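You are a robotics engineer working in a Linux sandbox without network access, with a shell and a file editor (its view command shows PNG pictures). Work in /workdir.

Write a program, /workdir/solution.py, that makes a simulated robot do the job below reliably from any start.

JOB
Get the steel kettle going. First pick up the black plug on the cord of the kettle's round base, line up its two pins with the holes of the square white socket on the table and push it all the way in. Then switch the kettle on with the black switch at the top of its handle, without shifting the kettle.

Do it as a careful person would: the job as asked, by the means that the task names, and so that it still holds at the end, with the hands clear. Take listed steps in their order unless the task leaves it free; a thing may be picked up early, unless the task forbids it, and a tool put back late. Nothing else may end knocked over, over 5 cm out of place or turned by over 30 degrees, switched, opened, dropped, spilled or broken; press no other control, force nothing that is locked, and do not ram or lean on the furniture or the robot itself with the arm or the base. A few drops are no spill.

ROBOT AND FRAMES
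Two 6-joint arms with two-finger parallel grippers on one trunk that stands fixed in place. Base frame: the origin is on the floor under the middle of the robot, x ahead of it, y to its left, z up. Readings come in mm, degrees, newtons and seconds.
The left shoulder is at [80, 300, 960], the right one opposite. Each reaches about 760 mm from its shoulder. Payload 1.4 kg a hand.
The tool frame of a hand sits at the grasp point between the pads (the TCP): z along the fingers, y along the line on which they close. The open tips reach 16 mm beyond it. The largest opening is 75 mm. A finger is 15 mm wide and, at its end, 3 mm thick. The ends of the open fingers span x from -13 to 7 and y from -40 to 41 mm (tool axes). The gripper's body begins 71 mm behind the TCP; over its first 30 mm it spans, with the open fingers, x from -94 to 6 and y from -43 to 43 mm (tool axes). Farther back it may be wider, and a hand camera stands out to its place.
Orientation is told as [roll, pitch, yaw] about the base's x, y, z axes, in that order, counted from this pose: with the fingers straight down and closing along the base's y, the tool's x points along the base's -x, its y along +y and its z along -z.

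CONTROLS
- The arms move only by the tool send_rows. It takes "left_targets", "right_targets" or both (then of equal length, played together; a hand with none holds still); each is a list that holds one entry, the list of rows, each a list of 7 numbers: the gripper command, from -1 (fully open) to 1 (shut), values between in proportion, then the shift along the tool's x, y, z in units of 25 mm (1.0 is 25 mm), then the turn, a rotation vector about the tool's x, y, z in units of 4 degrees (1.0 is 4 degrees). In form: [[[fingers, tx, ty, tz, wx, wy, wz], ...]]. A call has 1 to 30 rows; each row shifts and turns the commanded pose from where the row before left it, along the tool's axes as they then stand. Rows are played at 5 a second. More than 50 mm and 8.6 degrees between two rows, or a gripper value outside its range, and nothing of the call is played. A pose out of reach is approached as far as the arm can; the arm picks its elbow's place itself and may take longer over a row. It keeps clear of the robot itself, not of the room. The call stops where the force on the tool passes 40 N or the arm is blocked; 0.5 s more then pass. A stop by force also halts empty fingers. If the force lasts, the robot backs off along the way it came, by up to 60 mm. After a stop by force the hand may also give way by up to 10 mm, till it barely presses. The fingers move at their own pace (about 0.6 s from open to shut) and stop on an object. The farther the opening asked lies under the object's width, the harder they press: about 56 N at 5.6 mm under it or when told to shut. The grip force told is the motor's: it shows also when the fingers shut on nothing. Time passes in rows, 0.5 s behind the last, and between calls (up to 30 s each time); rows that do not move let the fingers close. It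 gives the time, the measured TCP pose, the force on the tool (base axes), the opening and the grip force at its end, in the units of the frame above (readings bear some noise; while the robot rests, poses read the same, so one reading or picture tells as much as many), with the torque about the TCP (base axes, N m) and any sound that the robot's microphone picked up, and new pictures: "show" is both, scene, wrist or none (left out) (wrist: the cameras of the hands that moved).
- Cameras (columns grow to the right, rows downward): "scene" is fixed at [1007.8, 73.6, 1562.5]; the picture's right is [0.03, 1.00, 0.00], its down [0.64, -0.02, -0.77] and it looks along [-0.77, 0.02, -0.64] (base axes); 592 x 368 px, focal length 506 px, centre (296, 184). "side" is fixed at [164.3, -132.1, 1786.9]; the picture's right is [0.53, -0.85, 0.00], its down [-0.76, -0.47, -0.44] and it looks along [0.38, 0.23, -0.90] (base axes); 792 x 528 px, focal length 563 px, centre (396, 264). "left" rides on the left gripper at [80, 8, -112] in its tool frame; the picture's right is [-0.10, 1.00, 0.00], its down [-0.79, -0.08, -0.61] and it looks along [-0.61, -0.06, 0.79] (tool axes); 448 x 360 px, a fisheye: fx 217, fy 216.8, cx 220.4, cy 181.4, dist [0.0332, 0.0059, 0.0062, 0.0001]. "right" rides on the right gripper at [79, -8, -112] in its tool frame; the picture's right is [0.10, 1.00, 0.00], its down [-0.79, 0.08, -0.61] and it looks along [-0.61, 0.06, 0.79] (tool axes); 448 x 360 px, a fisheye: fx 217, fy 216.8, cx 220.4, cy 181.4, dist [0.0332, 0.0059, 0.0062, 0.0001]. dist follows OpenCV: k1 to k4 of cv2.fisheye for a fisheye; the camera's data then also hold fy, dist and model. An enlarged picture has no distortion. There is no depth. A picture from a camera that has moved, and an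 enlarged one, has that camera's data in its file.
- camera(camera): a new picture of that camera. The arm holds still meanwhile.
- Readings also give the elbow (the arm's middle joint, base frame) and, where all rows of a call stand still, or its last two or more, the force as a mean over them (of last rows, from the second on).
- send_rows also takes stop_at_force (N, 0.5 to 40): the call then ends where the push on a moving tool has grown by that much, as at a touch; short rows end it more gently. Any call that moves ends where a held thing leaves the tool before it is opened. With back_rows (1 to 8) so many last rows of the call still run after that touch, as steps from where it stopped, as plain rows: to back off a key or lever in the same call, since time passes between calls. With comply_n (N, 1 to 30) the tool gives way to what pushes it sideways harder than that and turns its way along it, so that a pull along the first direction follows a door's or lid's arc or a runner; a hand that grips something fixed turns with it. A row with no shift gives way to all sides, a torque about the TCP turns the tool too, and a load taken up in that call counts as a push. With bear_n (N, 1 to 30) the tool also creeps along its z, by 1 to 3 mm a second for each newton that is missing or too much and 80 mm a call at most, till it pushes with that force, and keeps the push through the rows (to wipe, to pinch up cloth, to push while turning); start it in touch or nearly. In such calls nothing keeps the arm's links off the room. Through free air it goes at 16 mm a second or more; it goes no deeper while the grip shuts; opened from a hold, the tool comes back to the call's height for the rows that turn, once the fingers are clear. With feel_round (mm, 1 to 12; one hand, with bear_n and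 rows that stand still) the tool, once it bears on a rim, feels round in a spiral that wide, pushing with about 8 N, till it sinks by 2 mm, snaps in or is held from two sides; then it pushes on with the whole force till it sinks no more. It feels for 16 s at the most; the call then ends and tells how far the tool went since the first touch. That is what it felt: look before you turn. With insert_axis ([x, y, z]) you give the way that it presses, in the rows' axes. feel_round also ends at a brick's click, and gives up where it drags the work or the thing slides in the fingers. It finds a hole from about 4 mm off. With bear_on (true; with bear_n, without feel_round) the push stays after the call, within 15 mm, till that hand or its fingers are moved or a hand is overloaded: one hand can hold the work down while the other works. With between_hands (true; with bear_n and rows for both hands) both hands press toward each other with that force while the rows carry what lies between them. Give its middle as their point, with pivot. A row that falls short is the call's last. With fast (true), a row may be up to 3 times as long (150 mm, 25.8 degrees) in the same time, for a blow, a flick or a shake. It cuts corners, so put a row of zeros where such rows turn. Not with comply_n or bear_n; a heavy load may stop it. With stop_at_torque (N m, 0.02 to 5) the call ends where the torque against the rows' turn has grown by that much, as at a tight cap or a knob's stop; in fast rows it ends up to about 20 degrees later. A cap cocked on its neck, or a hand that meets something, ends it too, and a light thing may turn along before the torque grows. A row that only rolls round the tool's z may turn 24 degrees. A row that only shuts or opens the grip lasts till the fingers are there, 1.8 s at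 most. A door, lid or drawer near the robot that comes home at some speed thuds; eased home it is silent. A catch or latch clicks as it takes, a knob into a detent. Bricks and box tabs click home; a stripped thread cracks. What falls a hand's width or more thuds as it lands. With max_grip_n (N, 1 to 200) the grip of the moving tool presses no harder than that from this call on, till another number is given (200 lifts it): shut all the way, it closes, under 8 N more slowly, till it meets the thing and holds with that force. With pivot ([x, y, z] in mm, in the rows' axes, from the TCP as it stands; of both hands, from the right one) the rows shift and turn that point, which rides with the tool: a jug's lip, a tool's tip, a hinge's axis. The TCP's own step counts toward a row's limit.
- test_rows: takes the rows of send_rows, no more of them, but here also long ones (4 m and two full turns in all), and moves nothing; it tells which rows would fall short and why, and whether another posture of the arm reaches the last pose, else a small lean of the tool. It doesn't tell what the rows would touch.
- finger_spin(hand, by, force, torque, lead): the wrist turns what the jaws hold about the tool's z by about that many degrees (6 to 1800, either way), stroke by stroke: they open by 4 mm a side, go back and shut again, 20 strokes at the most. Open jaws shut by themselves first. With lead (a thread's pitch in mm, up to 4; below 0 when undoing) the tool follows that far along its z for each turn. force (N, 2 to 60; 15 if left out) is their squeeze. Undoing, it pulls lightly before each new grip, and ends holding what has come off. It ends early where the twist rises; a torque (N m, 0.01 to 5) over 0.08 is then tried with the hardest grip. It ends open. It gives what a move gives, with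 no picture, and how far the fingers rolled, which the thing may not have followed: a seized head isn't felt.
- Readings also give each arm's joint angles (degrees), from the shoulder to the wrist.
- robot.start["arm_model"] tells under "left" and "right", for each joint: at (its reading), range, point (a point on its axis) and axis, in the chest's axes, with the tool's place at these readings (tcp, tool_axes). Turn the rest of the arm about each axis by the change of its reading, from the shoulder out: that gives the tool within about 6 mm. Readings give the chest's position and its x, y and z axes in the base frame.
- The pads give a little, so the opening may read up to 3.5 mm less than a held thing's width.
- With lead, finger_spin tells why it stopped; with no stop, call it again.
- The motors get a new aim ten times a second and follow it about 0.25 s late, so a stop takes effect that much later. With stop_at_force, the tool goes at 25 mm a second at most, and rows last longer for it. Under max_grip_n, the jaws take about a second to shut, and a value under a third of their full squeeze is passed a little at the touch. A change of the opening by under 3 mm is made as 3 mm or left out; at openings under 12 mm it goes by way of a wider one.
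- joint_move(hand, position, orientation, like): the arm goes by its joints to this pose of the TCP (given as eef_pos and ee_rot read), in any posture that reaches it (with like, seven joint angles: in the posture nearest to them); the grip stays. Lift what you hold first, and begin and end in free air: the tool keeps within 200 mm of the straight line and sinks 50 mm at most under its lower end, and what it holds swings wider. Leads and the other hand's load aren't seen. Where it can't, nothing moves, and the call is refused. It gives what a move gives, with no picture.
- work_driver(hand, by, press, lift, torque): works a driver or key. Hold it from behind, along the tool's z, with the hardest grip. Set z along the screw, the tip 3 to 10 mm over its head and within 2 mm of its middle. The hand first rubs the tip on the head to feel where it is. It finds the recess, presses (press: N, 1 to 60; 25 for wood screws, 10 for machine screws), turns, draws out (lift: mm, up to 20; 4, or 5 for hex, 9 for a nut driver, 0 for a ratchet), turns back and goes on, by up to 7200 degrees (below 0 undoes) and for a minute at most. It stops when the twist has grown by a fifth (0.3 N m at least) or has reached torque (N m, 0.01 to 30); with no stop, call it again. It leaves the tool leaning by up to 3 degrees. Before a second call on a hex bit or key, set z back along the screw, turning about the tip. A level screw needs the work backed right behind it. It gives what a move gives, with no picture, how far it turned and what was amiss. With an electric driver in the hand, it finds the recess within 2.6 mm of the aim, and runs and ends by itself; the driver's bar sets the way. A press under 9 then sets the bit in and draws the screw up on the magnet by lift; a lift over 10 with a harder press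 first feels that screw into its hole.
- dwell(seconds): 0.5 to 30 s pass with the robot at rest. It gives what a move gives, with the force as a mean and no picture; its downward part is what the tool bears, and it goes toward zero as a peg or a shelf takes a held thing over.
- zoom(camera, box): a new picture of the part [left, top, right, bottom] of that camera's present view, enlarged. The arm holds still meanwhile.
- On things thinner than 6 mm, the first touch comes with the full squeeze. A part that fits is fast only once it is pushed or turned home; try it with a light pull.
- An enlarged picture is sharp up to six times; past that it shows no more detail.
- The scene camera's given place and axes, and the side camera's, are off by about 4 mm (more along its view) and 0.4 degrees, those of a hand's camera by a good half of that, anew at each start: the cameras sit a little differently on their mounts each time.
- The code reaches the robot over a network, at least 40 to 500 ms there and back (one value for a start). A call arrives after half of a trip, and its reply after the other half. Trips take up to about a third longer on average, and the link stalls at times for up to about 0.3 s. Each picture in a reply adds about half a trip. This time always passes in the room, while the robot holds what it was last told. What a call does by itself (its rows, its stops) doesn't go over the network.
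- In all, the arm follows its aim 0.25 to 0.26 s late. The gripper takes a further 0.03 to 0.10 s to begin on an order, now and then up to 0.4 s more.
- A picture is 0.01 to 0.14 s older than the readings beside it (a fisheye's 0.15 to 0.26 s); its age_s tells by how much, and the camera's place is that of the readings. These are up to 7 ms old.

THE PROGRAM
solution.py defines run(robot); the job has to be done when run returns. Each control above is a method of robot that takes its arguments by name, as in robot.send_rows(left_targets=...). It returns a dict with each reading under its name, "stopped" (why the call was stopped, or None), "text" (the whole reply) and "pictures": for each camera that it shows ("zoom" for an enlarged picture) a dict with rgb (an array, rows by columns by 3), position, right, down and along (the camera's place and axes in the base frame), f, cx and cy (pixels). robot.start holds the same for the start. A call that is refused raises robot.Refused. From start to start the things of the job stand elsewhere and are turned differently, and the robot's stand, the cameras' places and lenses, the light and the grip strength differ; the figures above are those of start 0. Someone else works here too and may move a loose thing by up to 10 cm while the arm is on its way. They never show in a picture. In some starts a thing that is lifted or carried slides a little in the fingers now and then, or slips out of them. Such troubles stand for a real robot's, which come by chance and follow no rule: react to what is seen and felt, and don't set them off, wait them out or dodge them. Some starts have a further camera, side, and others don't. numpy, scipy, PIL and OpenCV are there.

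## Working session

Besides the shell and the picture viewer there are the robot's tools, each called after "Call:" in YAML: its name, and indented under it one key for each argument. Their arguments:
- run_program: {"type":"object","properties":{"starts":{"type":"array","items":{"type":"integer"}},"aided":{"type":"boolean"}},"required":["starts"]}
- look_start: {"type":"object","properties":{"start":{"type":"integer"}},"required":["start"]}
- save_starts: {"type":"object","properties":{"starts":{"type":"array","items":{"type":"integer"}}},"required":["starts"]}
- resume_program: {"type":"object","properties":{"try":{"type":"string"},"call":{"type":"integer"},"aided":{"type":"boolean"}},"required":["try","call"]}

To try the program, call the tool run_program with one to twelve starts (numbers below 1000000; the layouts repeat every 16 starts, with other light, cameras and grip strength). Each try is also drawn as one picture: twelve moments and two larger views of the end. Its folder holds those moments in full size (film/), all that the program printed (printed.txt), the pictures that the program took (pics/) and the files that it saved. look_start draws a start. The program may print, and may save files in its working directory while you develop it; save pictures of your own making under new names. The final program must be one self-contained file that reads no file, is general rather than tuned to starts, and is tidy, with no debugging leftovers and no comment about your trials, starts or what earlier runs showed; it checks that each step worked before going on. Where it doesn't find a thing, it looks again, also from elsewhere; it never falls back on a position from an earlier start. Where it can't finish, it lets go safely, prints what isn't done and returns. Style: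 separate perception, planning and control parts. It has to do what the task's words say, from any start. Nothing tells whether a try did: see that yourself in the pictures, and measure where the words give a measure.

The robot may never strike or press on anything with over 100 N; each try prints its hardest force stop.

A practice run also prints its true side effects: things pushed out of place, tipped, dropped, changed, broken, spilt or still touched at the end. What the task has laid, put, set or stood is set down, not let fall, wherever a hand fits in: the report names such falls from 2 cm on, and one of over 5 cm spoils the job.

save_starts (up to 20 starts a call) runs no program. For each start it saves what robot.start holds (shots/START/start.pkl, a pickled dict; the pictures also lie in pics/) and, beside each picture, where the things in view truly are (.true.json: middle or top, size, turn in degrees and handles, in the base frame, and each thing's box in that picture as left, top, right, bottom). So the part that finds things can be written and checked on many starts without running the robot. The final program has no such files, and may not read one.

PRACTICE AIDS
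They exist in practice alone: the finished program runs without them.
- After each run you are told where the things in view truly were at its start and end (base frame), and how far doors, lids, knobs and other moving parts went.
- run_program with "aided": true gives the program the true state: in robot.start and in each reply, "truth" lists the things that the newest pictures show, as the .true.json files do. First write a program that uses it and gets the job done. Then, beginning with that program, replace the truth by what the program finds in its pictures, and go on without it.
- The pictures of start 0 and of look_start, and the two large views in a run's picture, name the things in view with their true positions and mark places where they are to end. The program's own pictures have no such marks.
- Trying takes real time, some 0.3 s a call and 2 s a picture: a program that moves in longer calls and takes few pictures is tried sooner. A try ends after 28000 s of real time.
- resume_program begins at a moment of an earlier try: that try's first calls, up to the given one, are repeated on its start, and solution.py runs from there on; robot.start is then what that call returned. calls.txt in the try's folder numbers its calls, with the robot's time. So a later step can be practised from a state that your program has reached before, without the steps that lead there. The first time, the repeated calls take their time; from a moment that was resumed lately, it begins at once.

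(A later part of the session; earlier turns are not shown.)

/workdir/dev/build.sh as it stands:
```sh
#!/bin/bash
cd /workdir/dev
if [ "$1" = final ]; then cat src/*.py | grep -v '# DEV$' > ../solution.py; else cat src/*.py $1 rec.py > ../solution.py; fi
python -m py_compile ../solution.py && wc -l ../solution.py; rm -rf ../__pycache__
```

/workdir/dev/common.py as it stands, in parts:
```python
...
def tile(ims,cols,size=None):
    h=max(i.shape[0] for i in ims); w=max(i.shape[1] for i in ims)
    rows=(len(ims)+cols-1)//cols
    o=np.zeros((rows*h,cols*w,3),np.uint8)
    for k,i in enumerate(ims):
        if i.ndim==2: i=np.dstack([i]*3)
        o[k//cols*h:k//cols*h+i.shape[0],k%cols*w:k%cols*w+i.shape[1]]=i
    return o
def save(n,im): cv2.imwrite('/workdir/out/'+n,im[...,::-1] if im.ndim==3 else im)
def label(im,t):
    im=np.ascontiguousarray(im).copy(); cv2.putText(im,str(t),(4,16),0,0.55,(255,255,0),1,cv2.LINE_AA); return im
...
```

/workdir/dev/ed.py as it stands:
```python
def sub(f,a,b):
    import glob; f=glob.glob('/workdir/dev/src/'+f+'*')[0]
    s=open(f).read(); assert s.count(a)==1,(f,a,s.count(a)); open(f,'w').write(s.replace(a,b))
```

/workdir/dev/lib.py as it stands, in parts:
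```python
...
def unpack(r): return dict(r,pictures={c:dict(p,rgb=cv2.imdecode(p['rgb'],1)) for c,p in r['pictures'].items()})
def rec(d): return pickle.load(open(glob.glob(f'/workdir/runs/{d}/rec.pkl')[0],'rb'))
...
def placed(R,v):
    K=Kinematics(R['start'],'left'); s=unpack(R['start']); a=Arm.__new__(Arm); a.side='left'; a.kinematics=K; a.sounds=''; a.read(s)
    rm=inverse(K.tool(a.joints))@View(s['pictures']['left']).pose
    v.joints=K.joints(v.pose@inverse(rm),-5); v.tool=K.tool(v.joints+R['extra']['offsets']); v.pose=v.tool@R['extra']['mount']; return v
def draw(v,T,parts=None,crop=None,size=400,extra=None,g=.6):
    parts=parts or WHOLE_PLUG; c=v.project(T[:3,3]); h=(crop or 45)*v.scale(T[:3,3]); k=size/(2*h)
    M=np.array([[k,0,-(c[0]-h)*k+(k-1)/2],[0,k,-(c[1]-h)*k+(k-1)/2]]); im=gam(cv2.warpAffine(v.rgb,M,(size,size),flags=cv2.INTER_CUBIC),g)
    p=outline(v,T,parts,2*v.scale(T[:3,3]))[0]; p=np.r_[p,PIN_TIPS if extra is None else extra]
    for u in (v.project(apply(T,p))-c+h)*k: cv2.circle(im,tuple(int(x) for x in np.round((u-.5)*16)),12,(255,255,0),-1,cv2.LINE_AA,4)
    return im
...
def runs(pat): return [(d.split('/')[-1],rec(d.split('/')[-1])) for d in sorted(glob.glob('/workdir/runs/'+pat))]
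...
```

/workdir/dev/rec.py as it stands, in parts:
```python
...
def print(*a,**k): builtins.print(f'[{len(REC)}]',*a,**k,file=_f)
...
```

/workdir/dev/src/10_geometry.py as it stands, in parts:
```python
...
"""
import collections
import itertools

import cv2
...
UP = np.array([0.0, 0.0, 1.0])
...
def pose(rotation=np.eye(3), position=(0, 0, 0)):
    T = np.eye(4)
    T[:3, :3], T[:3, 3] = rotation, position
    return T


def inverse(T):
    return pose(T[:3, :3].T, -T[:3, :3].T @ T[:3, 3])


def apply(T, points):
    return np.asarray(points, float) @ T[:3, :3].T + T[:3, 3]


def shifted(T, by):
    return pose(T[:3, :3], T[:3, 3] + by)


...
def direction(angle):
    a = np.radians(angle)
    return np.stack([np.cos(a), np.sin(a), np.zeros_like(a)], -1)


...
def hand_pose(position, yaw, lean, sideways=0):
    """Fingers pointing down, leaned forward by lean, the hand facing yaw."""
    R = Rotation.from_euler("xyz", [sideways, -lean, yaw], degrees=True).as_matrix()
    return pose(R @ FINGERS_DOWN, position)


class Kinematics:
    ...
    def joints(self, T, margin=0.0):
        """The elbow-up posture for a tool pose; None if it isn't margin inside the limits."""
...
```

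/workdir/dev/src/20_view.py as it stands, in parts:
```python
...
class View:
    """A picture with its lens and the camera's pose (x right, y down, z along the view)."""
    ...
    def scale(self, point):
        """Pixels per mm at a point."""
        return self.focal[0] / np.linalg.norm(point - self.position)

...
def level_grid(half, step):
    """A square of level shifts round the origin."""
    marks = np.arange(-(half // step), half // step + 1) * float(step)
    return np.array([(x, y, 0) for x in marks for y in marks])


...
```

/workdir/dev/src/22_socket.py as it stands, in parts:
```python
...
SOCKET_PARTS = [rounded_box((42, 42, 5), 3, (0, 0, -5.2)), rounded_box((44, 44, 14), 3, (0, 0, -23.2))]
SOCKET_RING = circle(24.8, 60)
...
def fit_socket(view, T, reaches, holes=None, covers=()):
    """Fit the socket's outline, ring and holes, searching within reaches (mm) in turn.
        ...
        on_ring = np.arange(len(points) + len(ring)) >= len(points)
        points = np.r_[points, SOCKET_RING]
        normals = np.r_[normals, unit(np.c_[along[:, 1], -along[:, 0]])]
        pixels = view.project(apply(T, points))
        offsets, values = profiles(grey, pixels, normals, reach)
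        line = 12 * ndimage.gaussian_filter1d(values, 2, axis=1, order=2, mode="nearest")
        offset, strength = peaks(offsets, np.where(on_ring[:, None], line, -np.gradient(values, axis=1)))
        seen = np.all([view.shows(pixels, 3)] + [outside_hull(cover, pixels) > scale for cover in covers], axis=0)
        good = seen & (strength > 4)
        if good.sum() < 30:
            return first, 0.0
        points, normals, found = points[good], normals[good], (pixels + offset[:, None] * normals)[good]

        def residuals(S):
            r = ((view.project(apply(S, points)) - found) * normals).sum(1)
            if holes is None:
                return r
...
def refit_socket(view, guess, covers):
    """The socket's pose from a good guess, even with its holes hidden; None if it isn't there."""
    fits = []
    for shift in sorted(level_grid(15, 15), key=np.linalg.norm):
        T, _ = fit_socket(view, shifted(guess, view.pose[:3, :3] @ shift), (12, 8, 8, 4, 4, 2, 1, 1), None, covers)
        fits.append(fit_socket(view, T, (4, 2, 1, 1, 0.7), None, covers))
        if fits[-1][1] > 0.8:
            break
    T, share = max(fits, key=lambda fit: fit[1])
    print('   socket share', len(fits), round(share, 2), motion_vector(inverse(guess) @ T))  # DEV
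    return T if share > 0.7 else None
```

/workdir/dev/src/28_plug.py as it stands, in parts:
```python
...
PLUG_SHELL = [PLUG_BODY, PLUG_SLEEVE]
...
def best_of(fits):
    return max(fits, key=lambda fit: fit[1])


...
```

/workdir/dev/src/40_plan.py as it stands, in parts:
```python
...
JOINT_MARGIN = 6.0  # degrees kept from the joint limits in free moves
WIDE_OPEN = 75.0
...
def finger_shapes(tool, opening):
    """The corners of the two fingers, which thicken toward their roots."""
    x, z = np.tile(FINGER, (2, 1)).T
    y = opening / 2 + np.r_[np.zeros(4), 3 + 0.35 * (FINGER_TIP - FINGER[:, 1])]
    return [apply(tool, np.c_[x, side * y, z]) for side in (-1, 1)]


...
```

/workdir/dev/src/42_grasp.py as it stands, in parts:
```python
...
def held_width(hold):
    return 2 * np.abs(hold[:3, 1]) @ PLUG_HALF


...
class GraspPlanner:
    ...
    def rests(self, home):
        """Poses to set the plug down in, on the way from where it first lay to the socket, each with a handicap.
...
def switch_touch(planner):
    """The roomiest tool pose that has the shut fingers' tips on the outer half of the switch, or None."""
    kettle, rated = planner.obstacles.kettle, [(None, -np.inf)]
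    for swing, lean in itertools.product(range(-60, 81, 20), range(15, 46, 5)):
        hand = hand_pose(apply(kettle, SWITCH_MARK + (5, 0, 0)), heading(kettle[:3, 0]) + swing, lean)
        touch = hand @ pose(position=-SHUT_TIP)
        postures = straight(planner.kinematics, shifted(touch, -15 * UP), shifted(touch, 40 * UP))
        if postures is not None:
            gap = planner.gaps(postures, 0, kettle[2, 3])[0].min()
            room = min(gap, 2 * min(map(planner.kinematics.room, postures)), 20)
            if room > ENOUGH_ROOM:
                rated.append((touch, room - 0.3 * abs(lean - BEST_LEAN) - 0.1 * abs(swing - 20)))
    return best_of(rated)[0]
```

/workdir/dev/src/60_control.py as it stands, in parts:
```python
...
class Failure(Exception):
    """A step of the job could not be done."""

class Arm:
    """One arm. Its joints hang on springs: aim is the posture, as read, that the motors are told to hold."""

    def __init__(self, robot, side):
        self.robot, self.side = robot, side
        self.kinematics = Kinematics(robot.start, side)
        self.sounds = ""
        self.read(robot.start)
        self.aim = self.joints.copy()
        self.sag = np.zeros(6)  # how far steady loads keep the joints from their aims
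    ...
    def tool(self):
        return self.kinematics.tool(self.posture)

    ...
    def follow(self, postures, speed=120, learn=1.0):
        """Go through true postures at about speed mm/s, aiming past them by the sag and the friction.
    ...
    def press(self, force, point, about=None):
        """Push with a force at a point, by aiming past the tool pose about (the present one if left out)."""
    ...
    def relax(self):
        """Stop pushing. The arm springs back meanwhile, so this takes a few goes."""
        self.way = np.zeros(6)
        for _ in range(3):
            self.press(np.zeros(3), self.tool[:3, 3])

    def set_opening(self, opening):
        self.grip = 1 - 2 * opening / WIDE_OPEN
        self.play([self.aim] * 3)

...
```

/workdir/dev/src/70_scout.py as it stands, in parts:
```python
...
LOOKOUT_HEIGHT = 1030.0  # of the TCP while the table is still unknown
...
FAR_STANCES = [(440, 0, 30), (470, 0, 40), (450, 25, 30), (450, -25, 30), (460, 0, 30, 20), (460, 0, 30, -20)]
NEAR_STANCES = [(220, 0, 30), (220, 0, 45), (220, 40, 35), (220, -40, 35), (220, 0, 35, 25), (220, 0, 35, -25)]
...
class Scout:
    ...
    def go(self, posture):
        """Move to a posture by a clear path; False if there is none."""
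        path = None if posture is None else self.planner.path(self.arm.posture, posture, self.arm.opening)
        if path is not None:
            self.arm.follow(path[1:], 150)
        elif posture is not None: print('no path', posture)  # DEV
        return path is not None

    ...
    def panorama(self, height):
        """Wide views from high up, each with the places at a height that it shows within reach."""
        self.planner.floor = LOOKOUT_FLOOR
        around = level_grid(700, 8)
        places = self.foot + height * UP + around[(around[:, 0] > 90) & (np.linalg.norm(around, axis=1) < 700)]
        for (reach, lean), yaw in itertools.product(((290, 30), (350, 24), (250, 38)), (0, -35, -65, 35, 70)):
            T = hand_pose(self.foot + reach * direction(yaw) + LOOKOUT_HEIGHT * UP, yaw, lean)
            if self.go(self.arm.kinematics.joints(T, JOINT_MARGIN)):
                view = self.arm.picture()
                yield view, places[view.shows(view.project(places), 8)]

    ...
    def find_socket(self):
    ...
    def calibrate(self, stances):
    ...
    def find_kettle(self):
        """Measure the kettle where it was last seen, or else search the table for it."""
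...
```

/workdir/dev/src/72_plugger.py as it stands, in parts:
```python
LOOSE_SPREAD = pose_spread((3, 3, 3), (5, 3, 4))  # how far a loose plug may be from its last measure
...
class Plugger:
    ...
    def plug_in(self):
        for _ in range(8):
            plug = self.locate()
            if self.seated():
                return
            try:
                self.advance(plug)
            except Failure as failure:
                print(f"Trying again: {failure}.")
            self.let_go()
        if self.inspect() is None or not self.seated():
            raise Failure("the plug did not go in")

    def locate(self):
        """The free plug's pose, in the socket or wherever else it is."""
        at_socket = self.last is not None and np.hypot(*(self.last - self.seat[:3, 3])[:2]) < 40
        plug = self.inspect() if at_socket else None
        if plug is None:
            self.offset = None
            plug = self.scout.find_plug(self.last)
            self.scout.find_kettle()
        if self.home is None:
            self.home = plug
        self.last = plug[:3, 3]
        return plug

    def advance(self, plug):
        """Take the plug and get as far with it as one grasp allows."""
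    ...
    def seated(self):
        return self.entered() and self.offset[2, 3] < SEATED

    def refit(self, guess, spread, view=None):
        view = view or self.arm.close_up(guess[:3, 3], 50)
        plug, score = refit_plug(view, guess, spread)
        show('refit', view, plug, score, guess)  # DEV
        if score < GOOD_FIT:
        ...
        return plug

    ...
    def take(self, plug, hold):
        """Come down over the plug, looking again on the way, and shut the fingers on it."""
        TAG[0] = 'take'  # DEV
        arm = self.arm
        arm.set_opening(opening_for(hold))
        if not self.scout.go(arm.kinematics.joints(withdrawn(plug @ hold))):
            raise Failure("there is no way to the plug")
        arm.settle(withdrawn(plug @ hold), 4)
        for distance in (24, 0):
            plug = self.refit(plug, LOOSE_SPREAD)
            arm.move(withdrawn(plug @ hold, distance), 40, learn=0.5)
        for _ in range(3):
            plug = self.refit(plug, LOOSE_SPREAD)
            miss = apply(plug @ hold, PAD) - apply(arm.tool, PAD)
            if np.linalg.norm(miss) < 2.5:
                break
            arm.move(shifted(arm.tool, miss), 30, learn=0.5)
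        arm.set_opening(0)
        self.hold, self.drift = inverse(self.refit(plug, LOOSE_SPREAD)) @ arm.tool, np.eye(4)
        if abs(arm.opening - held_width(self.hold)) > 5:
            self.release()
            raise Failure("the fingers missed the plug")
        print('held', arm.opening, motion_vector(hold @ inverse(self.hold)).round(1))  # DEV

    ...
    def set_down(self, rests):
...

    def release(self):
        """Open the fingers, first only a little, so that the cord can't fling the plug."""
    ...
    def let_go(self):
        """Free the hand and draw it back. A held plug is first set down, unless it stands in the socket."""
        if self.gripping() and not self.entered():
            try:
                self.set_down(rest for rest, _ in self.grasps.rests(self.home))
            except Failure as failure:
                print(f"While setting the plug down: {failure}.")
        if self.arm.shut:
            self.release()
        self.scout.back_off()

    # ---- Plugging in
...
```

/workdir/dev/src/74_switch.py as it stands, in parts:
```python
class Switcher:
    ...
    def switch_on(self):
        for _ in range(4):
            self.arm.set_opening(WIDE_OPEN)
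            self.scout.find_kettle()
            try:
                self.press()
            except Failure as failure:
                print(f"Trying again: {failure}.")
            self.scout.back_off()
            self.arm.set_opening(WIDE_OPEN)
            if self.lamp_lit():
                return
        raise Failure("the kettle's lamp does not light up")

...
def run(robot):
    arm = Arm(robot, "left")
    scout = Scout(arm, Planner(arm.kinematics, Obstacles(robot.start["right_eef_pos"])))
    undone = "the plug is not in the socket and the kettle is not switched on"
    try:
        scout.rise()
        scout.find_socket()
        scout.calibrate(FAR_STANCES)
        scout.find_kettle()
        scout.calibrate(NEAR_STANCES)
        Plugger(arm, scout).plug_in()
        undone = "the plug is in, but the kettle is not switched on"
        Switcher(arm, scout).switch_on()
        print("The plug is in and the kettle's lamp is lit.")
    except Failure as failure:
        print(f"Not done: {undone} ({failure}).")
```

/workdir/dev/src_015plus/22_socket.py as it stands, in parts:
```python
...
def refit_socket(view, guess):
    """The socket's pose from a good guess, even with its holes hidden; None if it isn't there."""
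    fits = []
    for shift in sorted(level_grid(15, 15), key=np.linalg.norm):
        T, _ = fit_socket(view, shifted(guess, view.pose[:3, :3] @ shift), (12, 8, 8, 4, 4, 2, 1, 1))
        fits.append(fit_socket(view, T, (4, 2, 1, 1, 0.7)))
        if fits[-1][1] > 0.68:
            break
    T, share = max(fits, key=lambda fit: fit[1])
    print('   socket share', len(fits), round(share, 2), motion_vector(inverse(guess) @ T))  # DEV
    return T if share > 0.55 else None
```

```bash
cd /workdir/dev && grep -n -B1 -A2 'socket share' ../runs/018_start198/log.txt | head -40 | cut -c1-200; cat > t.py <<'E'
from lib import *
R=rec('018_*198')
F=[f for f in R['extra']['fits'] if f[1] in('peck','push')]
ims=[]
for i,tag,T,sc,cam in F[:8]:
    v=View(unpack(R['calls'][i]['r'])['pictures']['zoom'])
    ims.append(label(cv2.resize(v.rgb,(400,400),interpolation=cv2.INTER_AREA),f'{i} {tag}'))
save('a.png',tile(ims,4))
E
python t.py
```

```text
23-[56]    refit 0.95 [498.18 -77.12 807.2 ] [  -0.55    0.32 -135.57] [-0.5  0.7 -0.5  0.3  0.2 -0.5] {'centre': [503.0, -75.0, 790.0], 'yaw': -136.0, 'tilt': 1}
24:[56]    socket share 1 0.82 [-1.56 -0.93  1.53 -0.34 -0.    0.02]
25-[56]    sight [-2.2 -1.9 11.5] [-0.9  0.3 -0.4] F [-3.  3. -0.]
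26-[58] peck
27-[59]    refit 0.95 [497.52 -79.82 791.05] [   0.17   -0.14 -134.7 ] [-0.2 -0.2  0.4 -0.6 -0.1  0.5] {'centre': [502.0, -78.0, 773.0], 'yaw': -135.0, 'tilt': 0}
28:[59]    socket share 9 0.73 [-0.04 -0.04  0.89 -0.28 -0.01 -0.  ]
29-[59]    sight [ 0.4 -0.2 -5.5] [-0.4 -0.2  0.5] F [ 6. -7.  0.]
30-[60] push 6 
31-[61]    refit 0.95 [496.21 -79.86 785.05] [   1.     -0.39 -135.18] [ 0.1  0.4 -0.4  0.4 -0.2 -0.4] {'centre': [502.0, -78.0, 770.0], 'yaw': -135.0, 'tilt': 1}
32:[61]    socket share 9 0.71 [-1.11  0.83 -2.24  0.18  0.16 -0.19]
33-[61]    sight [ 0.4  0.2 -9.3] [ 0.6 -0.2  0.2] F [-2.  3.  4.]
34-[62] push 9 
35-[63]    refit 0.93 [495.1  -80.12 780.2 ] [   0.27   -0.94 -134.75] [ 0.2 -0.4 -0.2 -0.4 -0.4  0.3] {'centre': [502.0, -78.0, 766.0], 'yaw': -135.0, 'tilt': 1}
36:[63]    socket share 9 0.7 [-0.69  0.31 -1.37  0.14  0.16 -0.09]
37-[63]    sight [  0.9  -0.5 -12.7] [-0.  -0.6  0.7] F [-3.  4.  6.]
38-[64] push 12 
39-[65]    refit 0.96 [494.52 -79.9  778.33] [   0.93   -0.37 -134.81] [-0.4 -0.1  0.5  0.2  0.6  0.1] {'centre': [502.0, -78.0, 765.0], 'yaw': -135.0, 'tilt': 1}
40:[65]    socket share 9 0.7 [-0.46  0.64 -0.64  0.11  0.19 -0.11]
41-[65] Trying again: the socket isn't where it should be.
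42:[76]    socket share 1 0.95 [ 1.5  -1.22  1.88 -0.5   0.13  0.2 ]
43-[76]    refit 0.93 [500.07 -77.84 782.09] [   0.19    0.47 -135.04]  {'centre': [502.0, -78.0, 765.0], 'yaw': -135.0, 'tilt': 1}
44-[76] inspect 0.93 [0.3 0.1 5.1]
--
54-[91]    refit 0.88 [498.25 -77.72 779.43] [   0.34   -1.01 -135.42] [-0.3 -0.   0.  -0.3 -0.4  0. ] {'centre': [502.0, -78.0, 765.0], 'yaw': -135.0, 'tilt': 1}
55:[91]    socket share 1 0.94 [ 0.26  0.02 -0.62 -0.41  0.34  0.08]
56-[91]    sight [  0.6  -0.1 -14.1] [-0.1 -0.7 -0.3] F [ 1. -1.  8.]
57-[92] push 9 
58-[93]    refit 0.89 [497.57 -77.4  778.59] [   0.33   -1.26 -135.38] [ 0.1 -0.1  0.3 -0.  -0.3  0. ] {'centre': [502.0, -78.0, 765.0], 'yaw': -135.0, 'tilt': 1}
59:[93]    socket share 1 0.94 [-0.32  0.44 -0.94  0.16 -0.06 -0.05]
60-[93]    sight [  0.7  -0.4 -14. ] [ 0.1 -1.  -0.2] F [ 3. -4. 10.]
61-[94] push 12 
62-[95]    refit 0.89 [496.81 -77.43 777.08] [   0.12   -1.1  -135.32] [ 0.1 -0.2 -0.2  0.1  0.1  0.1] {'centre': [502.0, -78.0, 764.0], 'yaw': -135.0, 'tilt': 1}
63:[95]    socket share 1 0.94 [-0.57  0.7  -1.19  0.2  -0.05 -0.04]
64-[95]    sight [  0.6  -0.3 -14.3] [ 0.1 -0.9 -0.1] F [ 1. -2. 13.]
65-[96] push 16 
66-[97]    refit 0.89 [494.44 -77.61 775.32] [  -0.4    -0.86 -135.57] [ 0.3  0.2  0.1 -0.2  0.2 -0.1] {'centre': [502.0, -78.0, 764.0], 'yaw': -135.0, 'tilt': 1}
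67:[97]    socket share 1 0.94 [-1.84  1.47 -1.45  0.41  0.06 -0.19]
68-[97]    sight [  0.5  -0.5 -14.6] [-0.1 -0.6 -0.2] F [-3.  2. 16.]
69-[98] NOTE None ['heard: snap']
--
```

View /workdir/out/a.png

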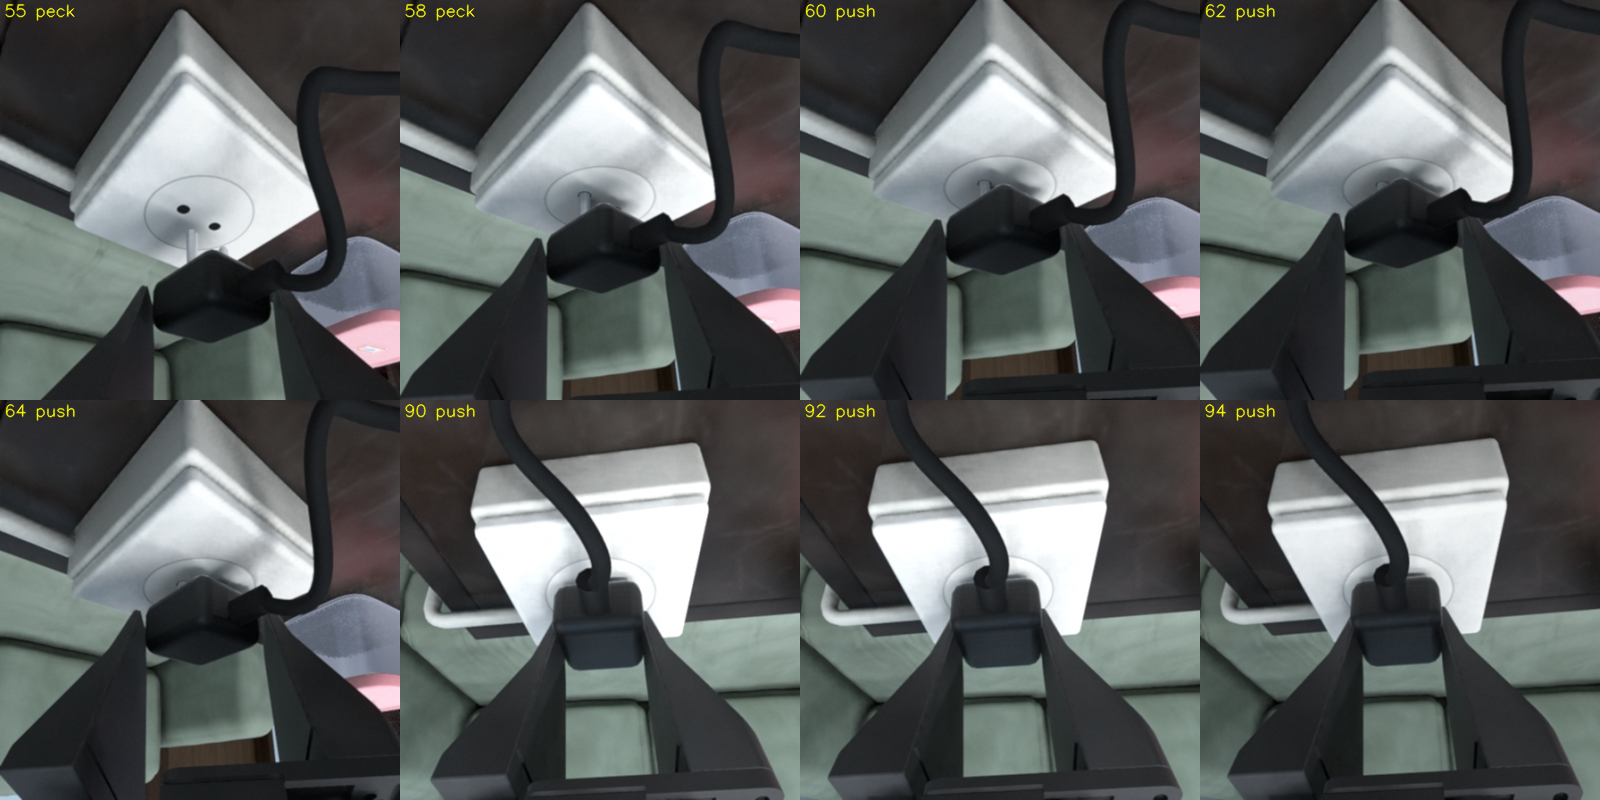

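```bash
cd /workdir/dev && python - <<'E'
from ed import *
sub('22','good = seen & (strength > 4)','good = seen & (strength > 1 + values.mean(1) / 80)')
E
cat > t.py <<'E'
from lib import *
import sys
for d,R in runs(sys.argv[1]):
    F=[f for f in R['extra'].get('fits',[]) if f[1] in('peck','push')]
    o=[]
    for i,tag,T,sc,cam in F[::3][:5]:
        v=placed(R,View(unpack(R['calls'][i]['r'])['pictures']['zoom']))
        op=[c['r']['left_opening'] for c in R['calls'][:i] if 'r' in c and 'left_opening' in c['r']][-1]
        covers=finger_shapes(v.tool,op)+[apply(v.pose@T,p) for p in PLUG_SHELL]
        fits=[]
        for shift in sorted(level_grid(24,24), key=np.linalg.norm):
            S,_=fit_socket(v, shifted(R['extra']['S'], v.pose[:3,:3]@shift), (12, 8, 8, 4, 4, 2, 1, 1), None, covers)
            fits.append(fit_socket(v,S,(4,2,1,1,.7),None,covers))
        B,sh=best_of(fits)
        wrong=[s for S,s in fits if np.linalg.norm((S-B)[:3,3])>1.5]
        o.append(f'{fits[0][1]:.2f}/{sh:.2f}/w{max(wrong+[0]):.2f}')
    print(d,*o,flush=True)
E
(python t.py '01[5]_*' > /tmp/a.txt & python t.py '01[78]_*' > /tmp/b.txt; wait); cat /tmp/a.txt /tmp/b.txt
```

```text
015_start160
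015_start161 0.93/0.93/w0.54 0.91/0.91/w0.53 0.94/0.94/w0.66 0.93/0.93/w0.65
015_start162 0.93/0.93/w0.36 0.94/0.94/w0.59 0.93/0.93/w0.58
015_start166
015_start169 0.89/0.89/w0.49 0.95/0.95/w0.33 0.95/0.95/w0.47
015_start170 0.94/0.94/w0.35 0.96/0.96/w0.57 0.94/0.94/w0.50
017_start176 0.99/0.99/w0.37 0.98/0.98/w0.56 1.00/1.00/w0.64 1.00/1.00/w0.69 0.95/0.95/w0.42
017_start180 0.86/0.86/w0.36 0.87/0.87/w0.35 0.86/0.86/w0.32 0.84/0.85/w0.49
017_start191 0.94/0.94/w0.53 0.95/0.95/w0.37 0.93/0.93/w0.44
017_start195 0.95/0.95/w0.65 0.96/0.96/w0.72 0.96/0.96/w0.49
018_start195 1.00/1.00/w0.58 1.00/1.00/w0.46 0.99/0.99/w0.48
018_start197 0.97/0.97/w0.37 0.91/0.91/w0.67 0.85/0.85/w0.63
018_start198 0.84/0.84/w0.41 0.71/0.71/w0.59 0.94/0.94/w0.38 0.95/0.95/w0.42
018_start206 1.00/1.00/w0.51 0.99/0.99/w0.42 0.94/0.94/w0.50 0.96/0.96/w0.51
```

```bash
cd /workdir/dev && cat > t.py <<'E'
from lib import *
import lib
R=rec('018_*198'); ims=[]
for i,tag,T,sc,cam in [f for f in R['extra']['fits'] if f[0] in (55,62)]:
    v=placed(R,View(unpack(R['calls'][i]['r'])['pictures']['zoom']))
    covers=finger_shapes(v.tool,53)+[apply(v.pose@T,p) for p in PLUG_SHELL]
    S,_=fit_socket(v,R['extra']['S'],(12, 8, 8, 4, 4, 2, 1, 1), None, covers); S,sh=fit_socket(v,S,(4,2,1,1,.7),None,covers); print(sh,v.scale(S[:3,3]),v.size)
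    ims.append(draw(v,S,SOCKET_PARTS,80,900,SOCKET_RING))
save('a.png',tile(ims,2))
E
python t.py
```

```text
0.8354978354978355 2.314031017575486 [448 448]
0.7134146341463414 2.4438995835079425 [448 448]
```

View /workdir/out/a.png

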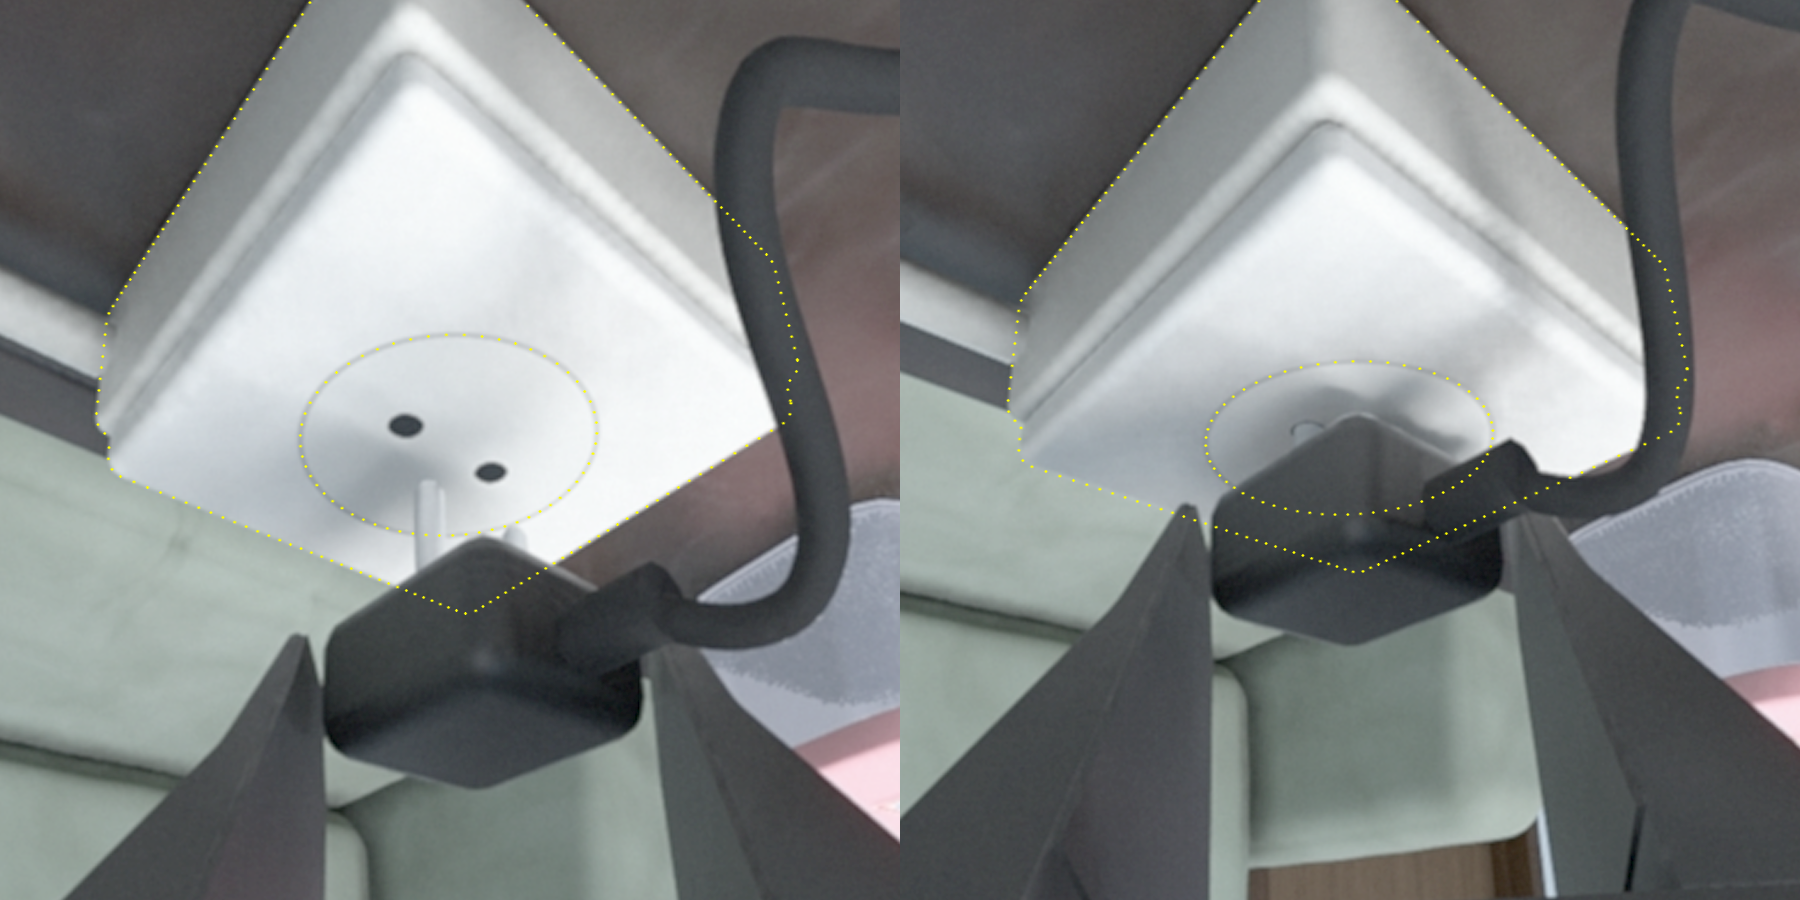

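```bash
cd /workdir/dev && python - <<'E'
from ed import *
sub('22','return T if share > 0.7 else None','return T if share > 0.55 else None')
# take(): keep the hold known even if the check picture fails
sub('72','''        arm.set_opening(0)
        self.hold, self.drift = inverse(self.refit(plug, LOOSE_SPREAD)) @ arm.tool, np.eye(4)
        if abs(arm.opening - held_width(self.hold)) > 5:
            self.release()
            raise Failure("the fingers missed the plug")
''','''        arm.set_opening(0)
        taken = inverse(self.refit(plug, LOOSE_SPREAD)) @ arm.tool
        if abs(arm.opening - held_width(taken)) > 5:
            raise Failure("the fingers missed the plug")
        self.hold, self.drift = taken, np.eye(4)
''')
sub('72','''        for _ in range(8):
            plug = self.locate()
            if self.seated():
                return
            try:
                self.advance(plug)
            except Failure as failure:
                print(f"Trying again: {failure}.")
            self.let_go()
''','''        for _ in range(8):
            plug = self.locate()
            if self.seated():
                return
            with attempt("Plugging in"):
                self.advance(plug)
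            self.let_go()
''')
sub('72','''            try:
                self.set_down(rest for rest, _ in self.grasps.rests(self.home))
            except Failure as failure:
                print(f"While setting the plug down: {failure}.")
        if self.arm.shut:
            self.release()
''','''            with attempt("Setting the plug down"):
                self.set_down(rest for rest, _ in self.grasps.rests(self.home))
        if self.arm.shut:
            self.release()
''')
sub('74','''            try:
                self.press()
            except Failure as failure:
                print(f"Trying again: {failure}.")
''','''            with attempt("Pressing the switch"):
                self.press()
''')
sub('60','''class Arm:
''','''@contextlib.contextmanager
def attempt(step):
    """Report a failure of a step and go on."""
    try:
        yield
    except Failure as failure:
        print(f"{step} broke off: {failure}.")


class Arm:
''')
sub('10','import collections\n','import collections\nimport contextlib\n')
E
grep -h "NOTE" ../runs/01[4-9]_*/log.txt | sed 's/^\[[0-9]*\]//' | sed 's/[0-9.]\+/N/g' | sort | uniq -c | sort -rn | head -30 | cut -c1-300
```

```text
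     17  NOTE None ['heard: snap']
      4  NOTE stopped in row N (left hand): the held thing left the tool; the commanded pose is now the measured one ['stopped in row N (left hand): the held thing left the tool; the commanded pose is now the measured one']
      1  NOTE stopped in row N (left hand): the force on the tool passed its limit at N N (the readings are from after the stop); the commanded pose is now the measured one ['stops so far: N, the hardest at N N', 'stopped in row N (left hand): the force on the tool passed its limit at N N (the readi
      1  NOTE None ['heard: pop']
```

```bash
cd /workdir/dev && python - <<'E'
from ed import *
sub('60','''        for _ in range(3):
            self.press(np.zeros(3), self.tool[:3, 3])
''','''        for _ in range(3):
            with attempt("Easing off"):
                self.press(np.zeros(3), self.tool[:3, 3])
''')
sub('70','''            if postures is not None:
                arm.follow(postures, 40)
                return

''','''            if postures is not None:
                with attempt("Backing off"):
                    arm.follow(postures, 40)
                    return

    def lookout(self, yaw, reach=290, lean=30):
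        """Go to a pose high over the table; False if there is no way."""
        T = hand_pose(self.foot + reach * direction(yaw) + LOOKOUT_HEIGHT * UP, yaw, lean)
        return self.go(self.arm.kinematics.joints(T, JOINT_MARGIN))

''')
sub('70','''            T = hand_pose(self.foot + reach * direction(yaw) + LOOKOUT_HEIGHT * UP, yaw, lean)
            if self.go(self.arm.kinematics.joints(T, JOINT_MARGIN)):
''','''            if self.lookout(yaw, reach, lean):
''')
sub('72','''        for _ in range(8):
            plug = self.locate()
            if self.seated():
                return
            with attempt("Plugging in"):
                self.advance(plug)
            self.let_go()
''','''        for _ in range(8):
            plug = persist(self.locate)
            if self.seated():
                return
            with attempt("Plugging in"):
                self.advance(plug)
            persist(self.let_go)
''')
sub('60','''class Arm:
''','''def persist(step, *arguments):
    """Do a step, and once more if it fails."""
    with attempt("A first try"):
        return step(*arguments)
    return step(*arguments)


class Arm:
''')
sub('74','''        scout.find_socket()
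        scout.calibrate(FAR_STANCES)
        scout.find_kettle()
        scout.calibrate(NEAR_STANCES)
''','''        persist(scout.find_socket)
        persist(scout.calibrate, FAR_STANCES)
        persist(scout.find_kettle)
        persist(scout.calibrate, NEAR_STANCES)
''')
sub('74','''            self.scout.find_kettle()
''','''            persist(self.scout.find_kettle)
''')
sub('74','''        print(f"Not done: {undone} ({failure}).")
''','''        print(f"Not done: {undone} ({failure}).")
    with attempt("Moving the hand clear"):
        arm.set_opening(WIDE_OPEN)
        scout.lookout(-35)
''')
E
./build.sh
```

```text
1696 ../solution.py
```

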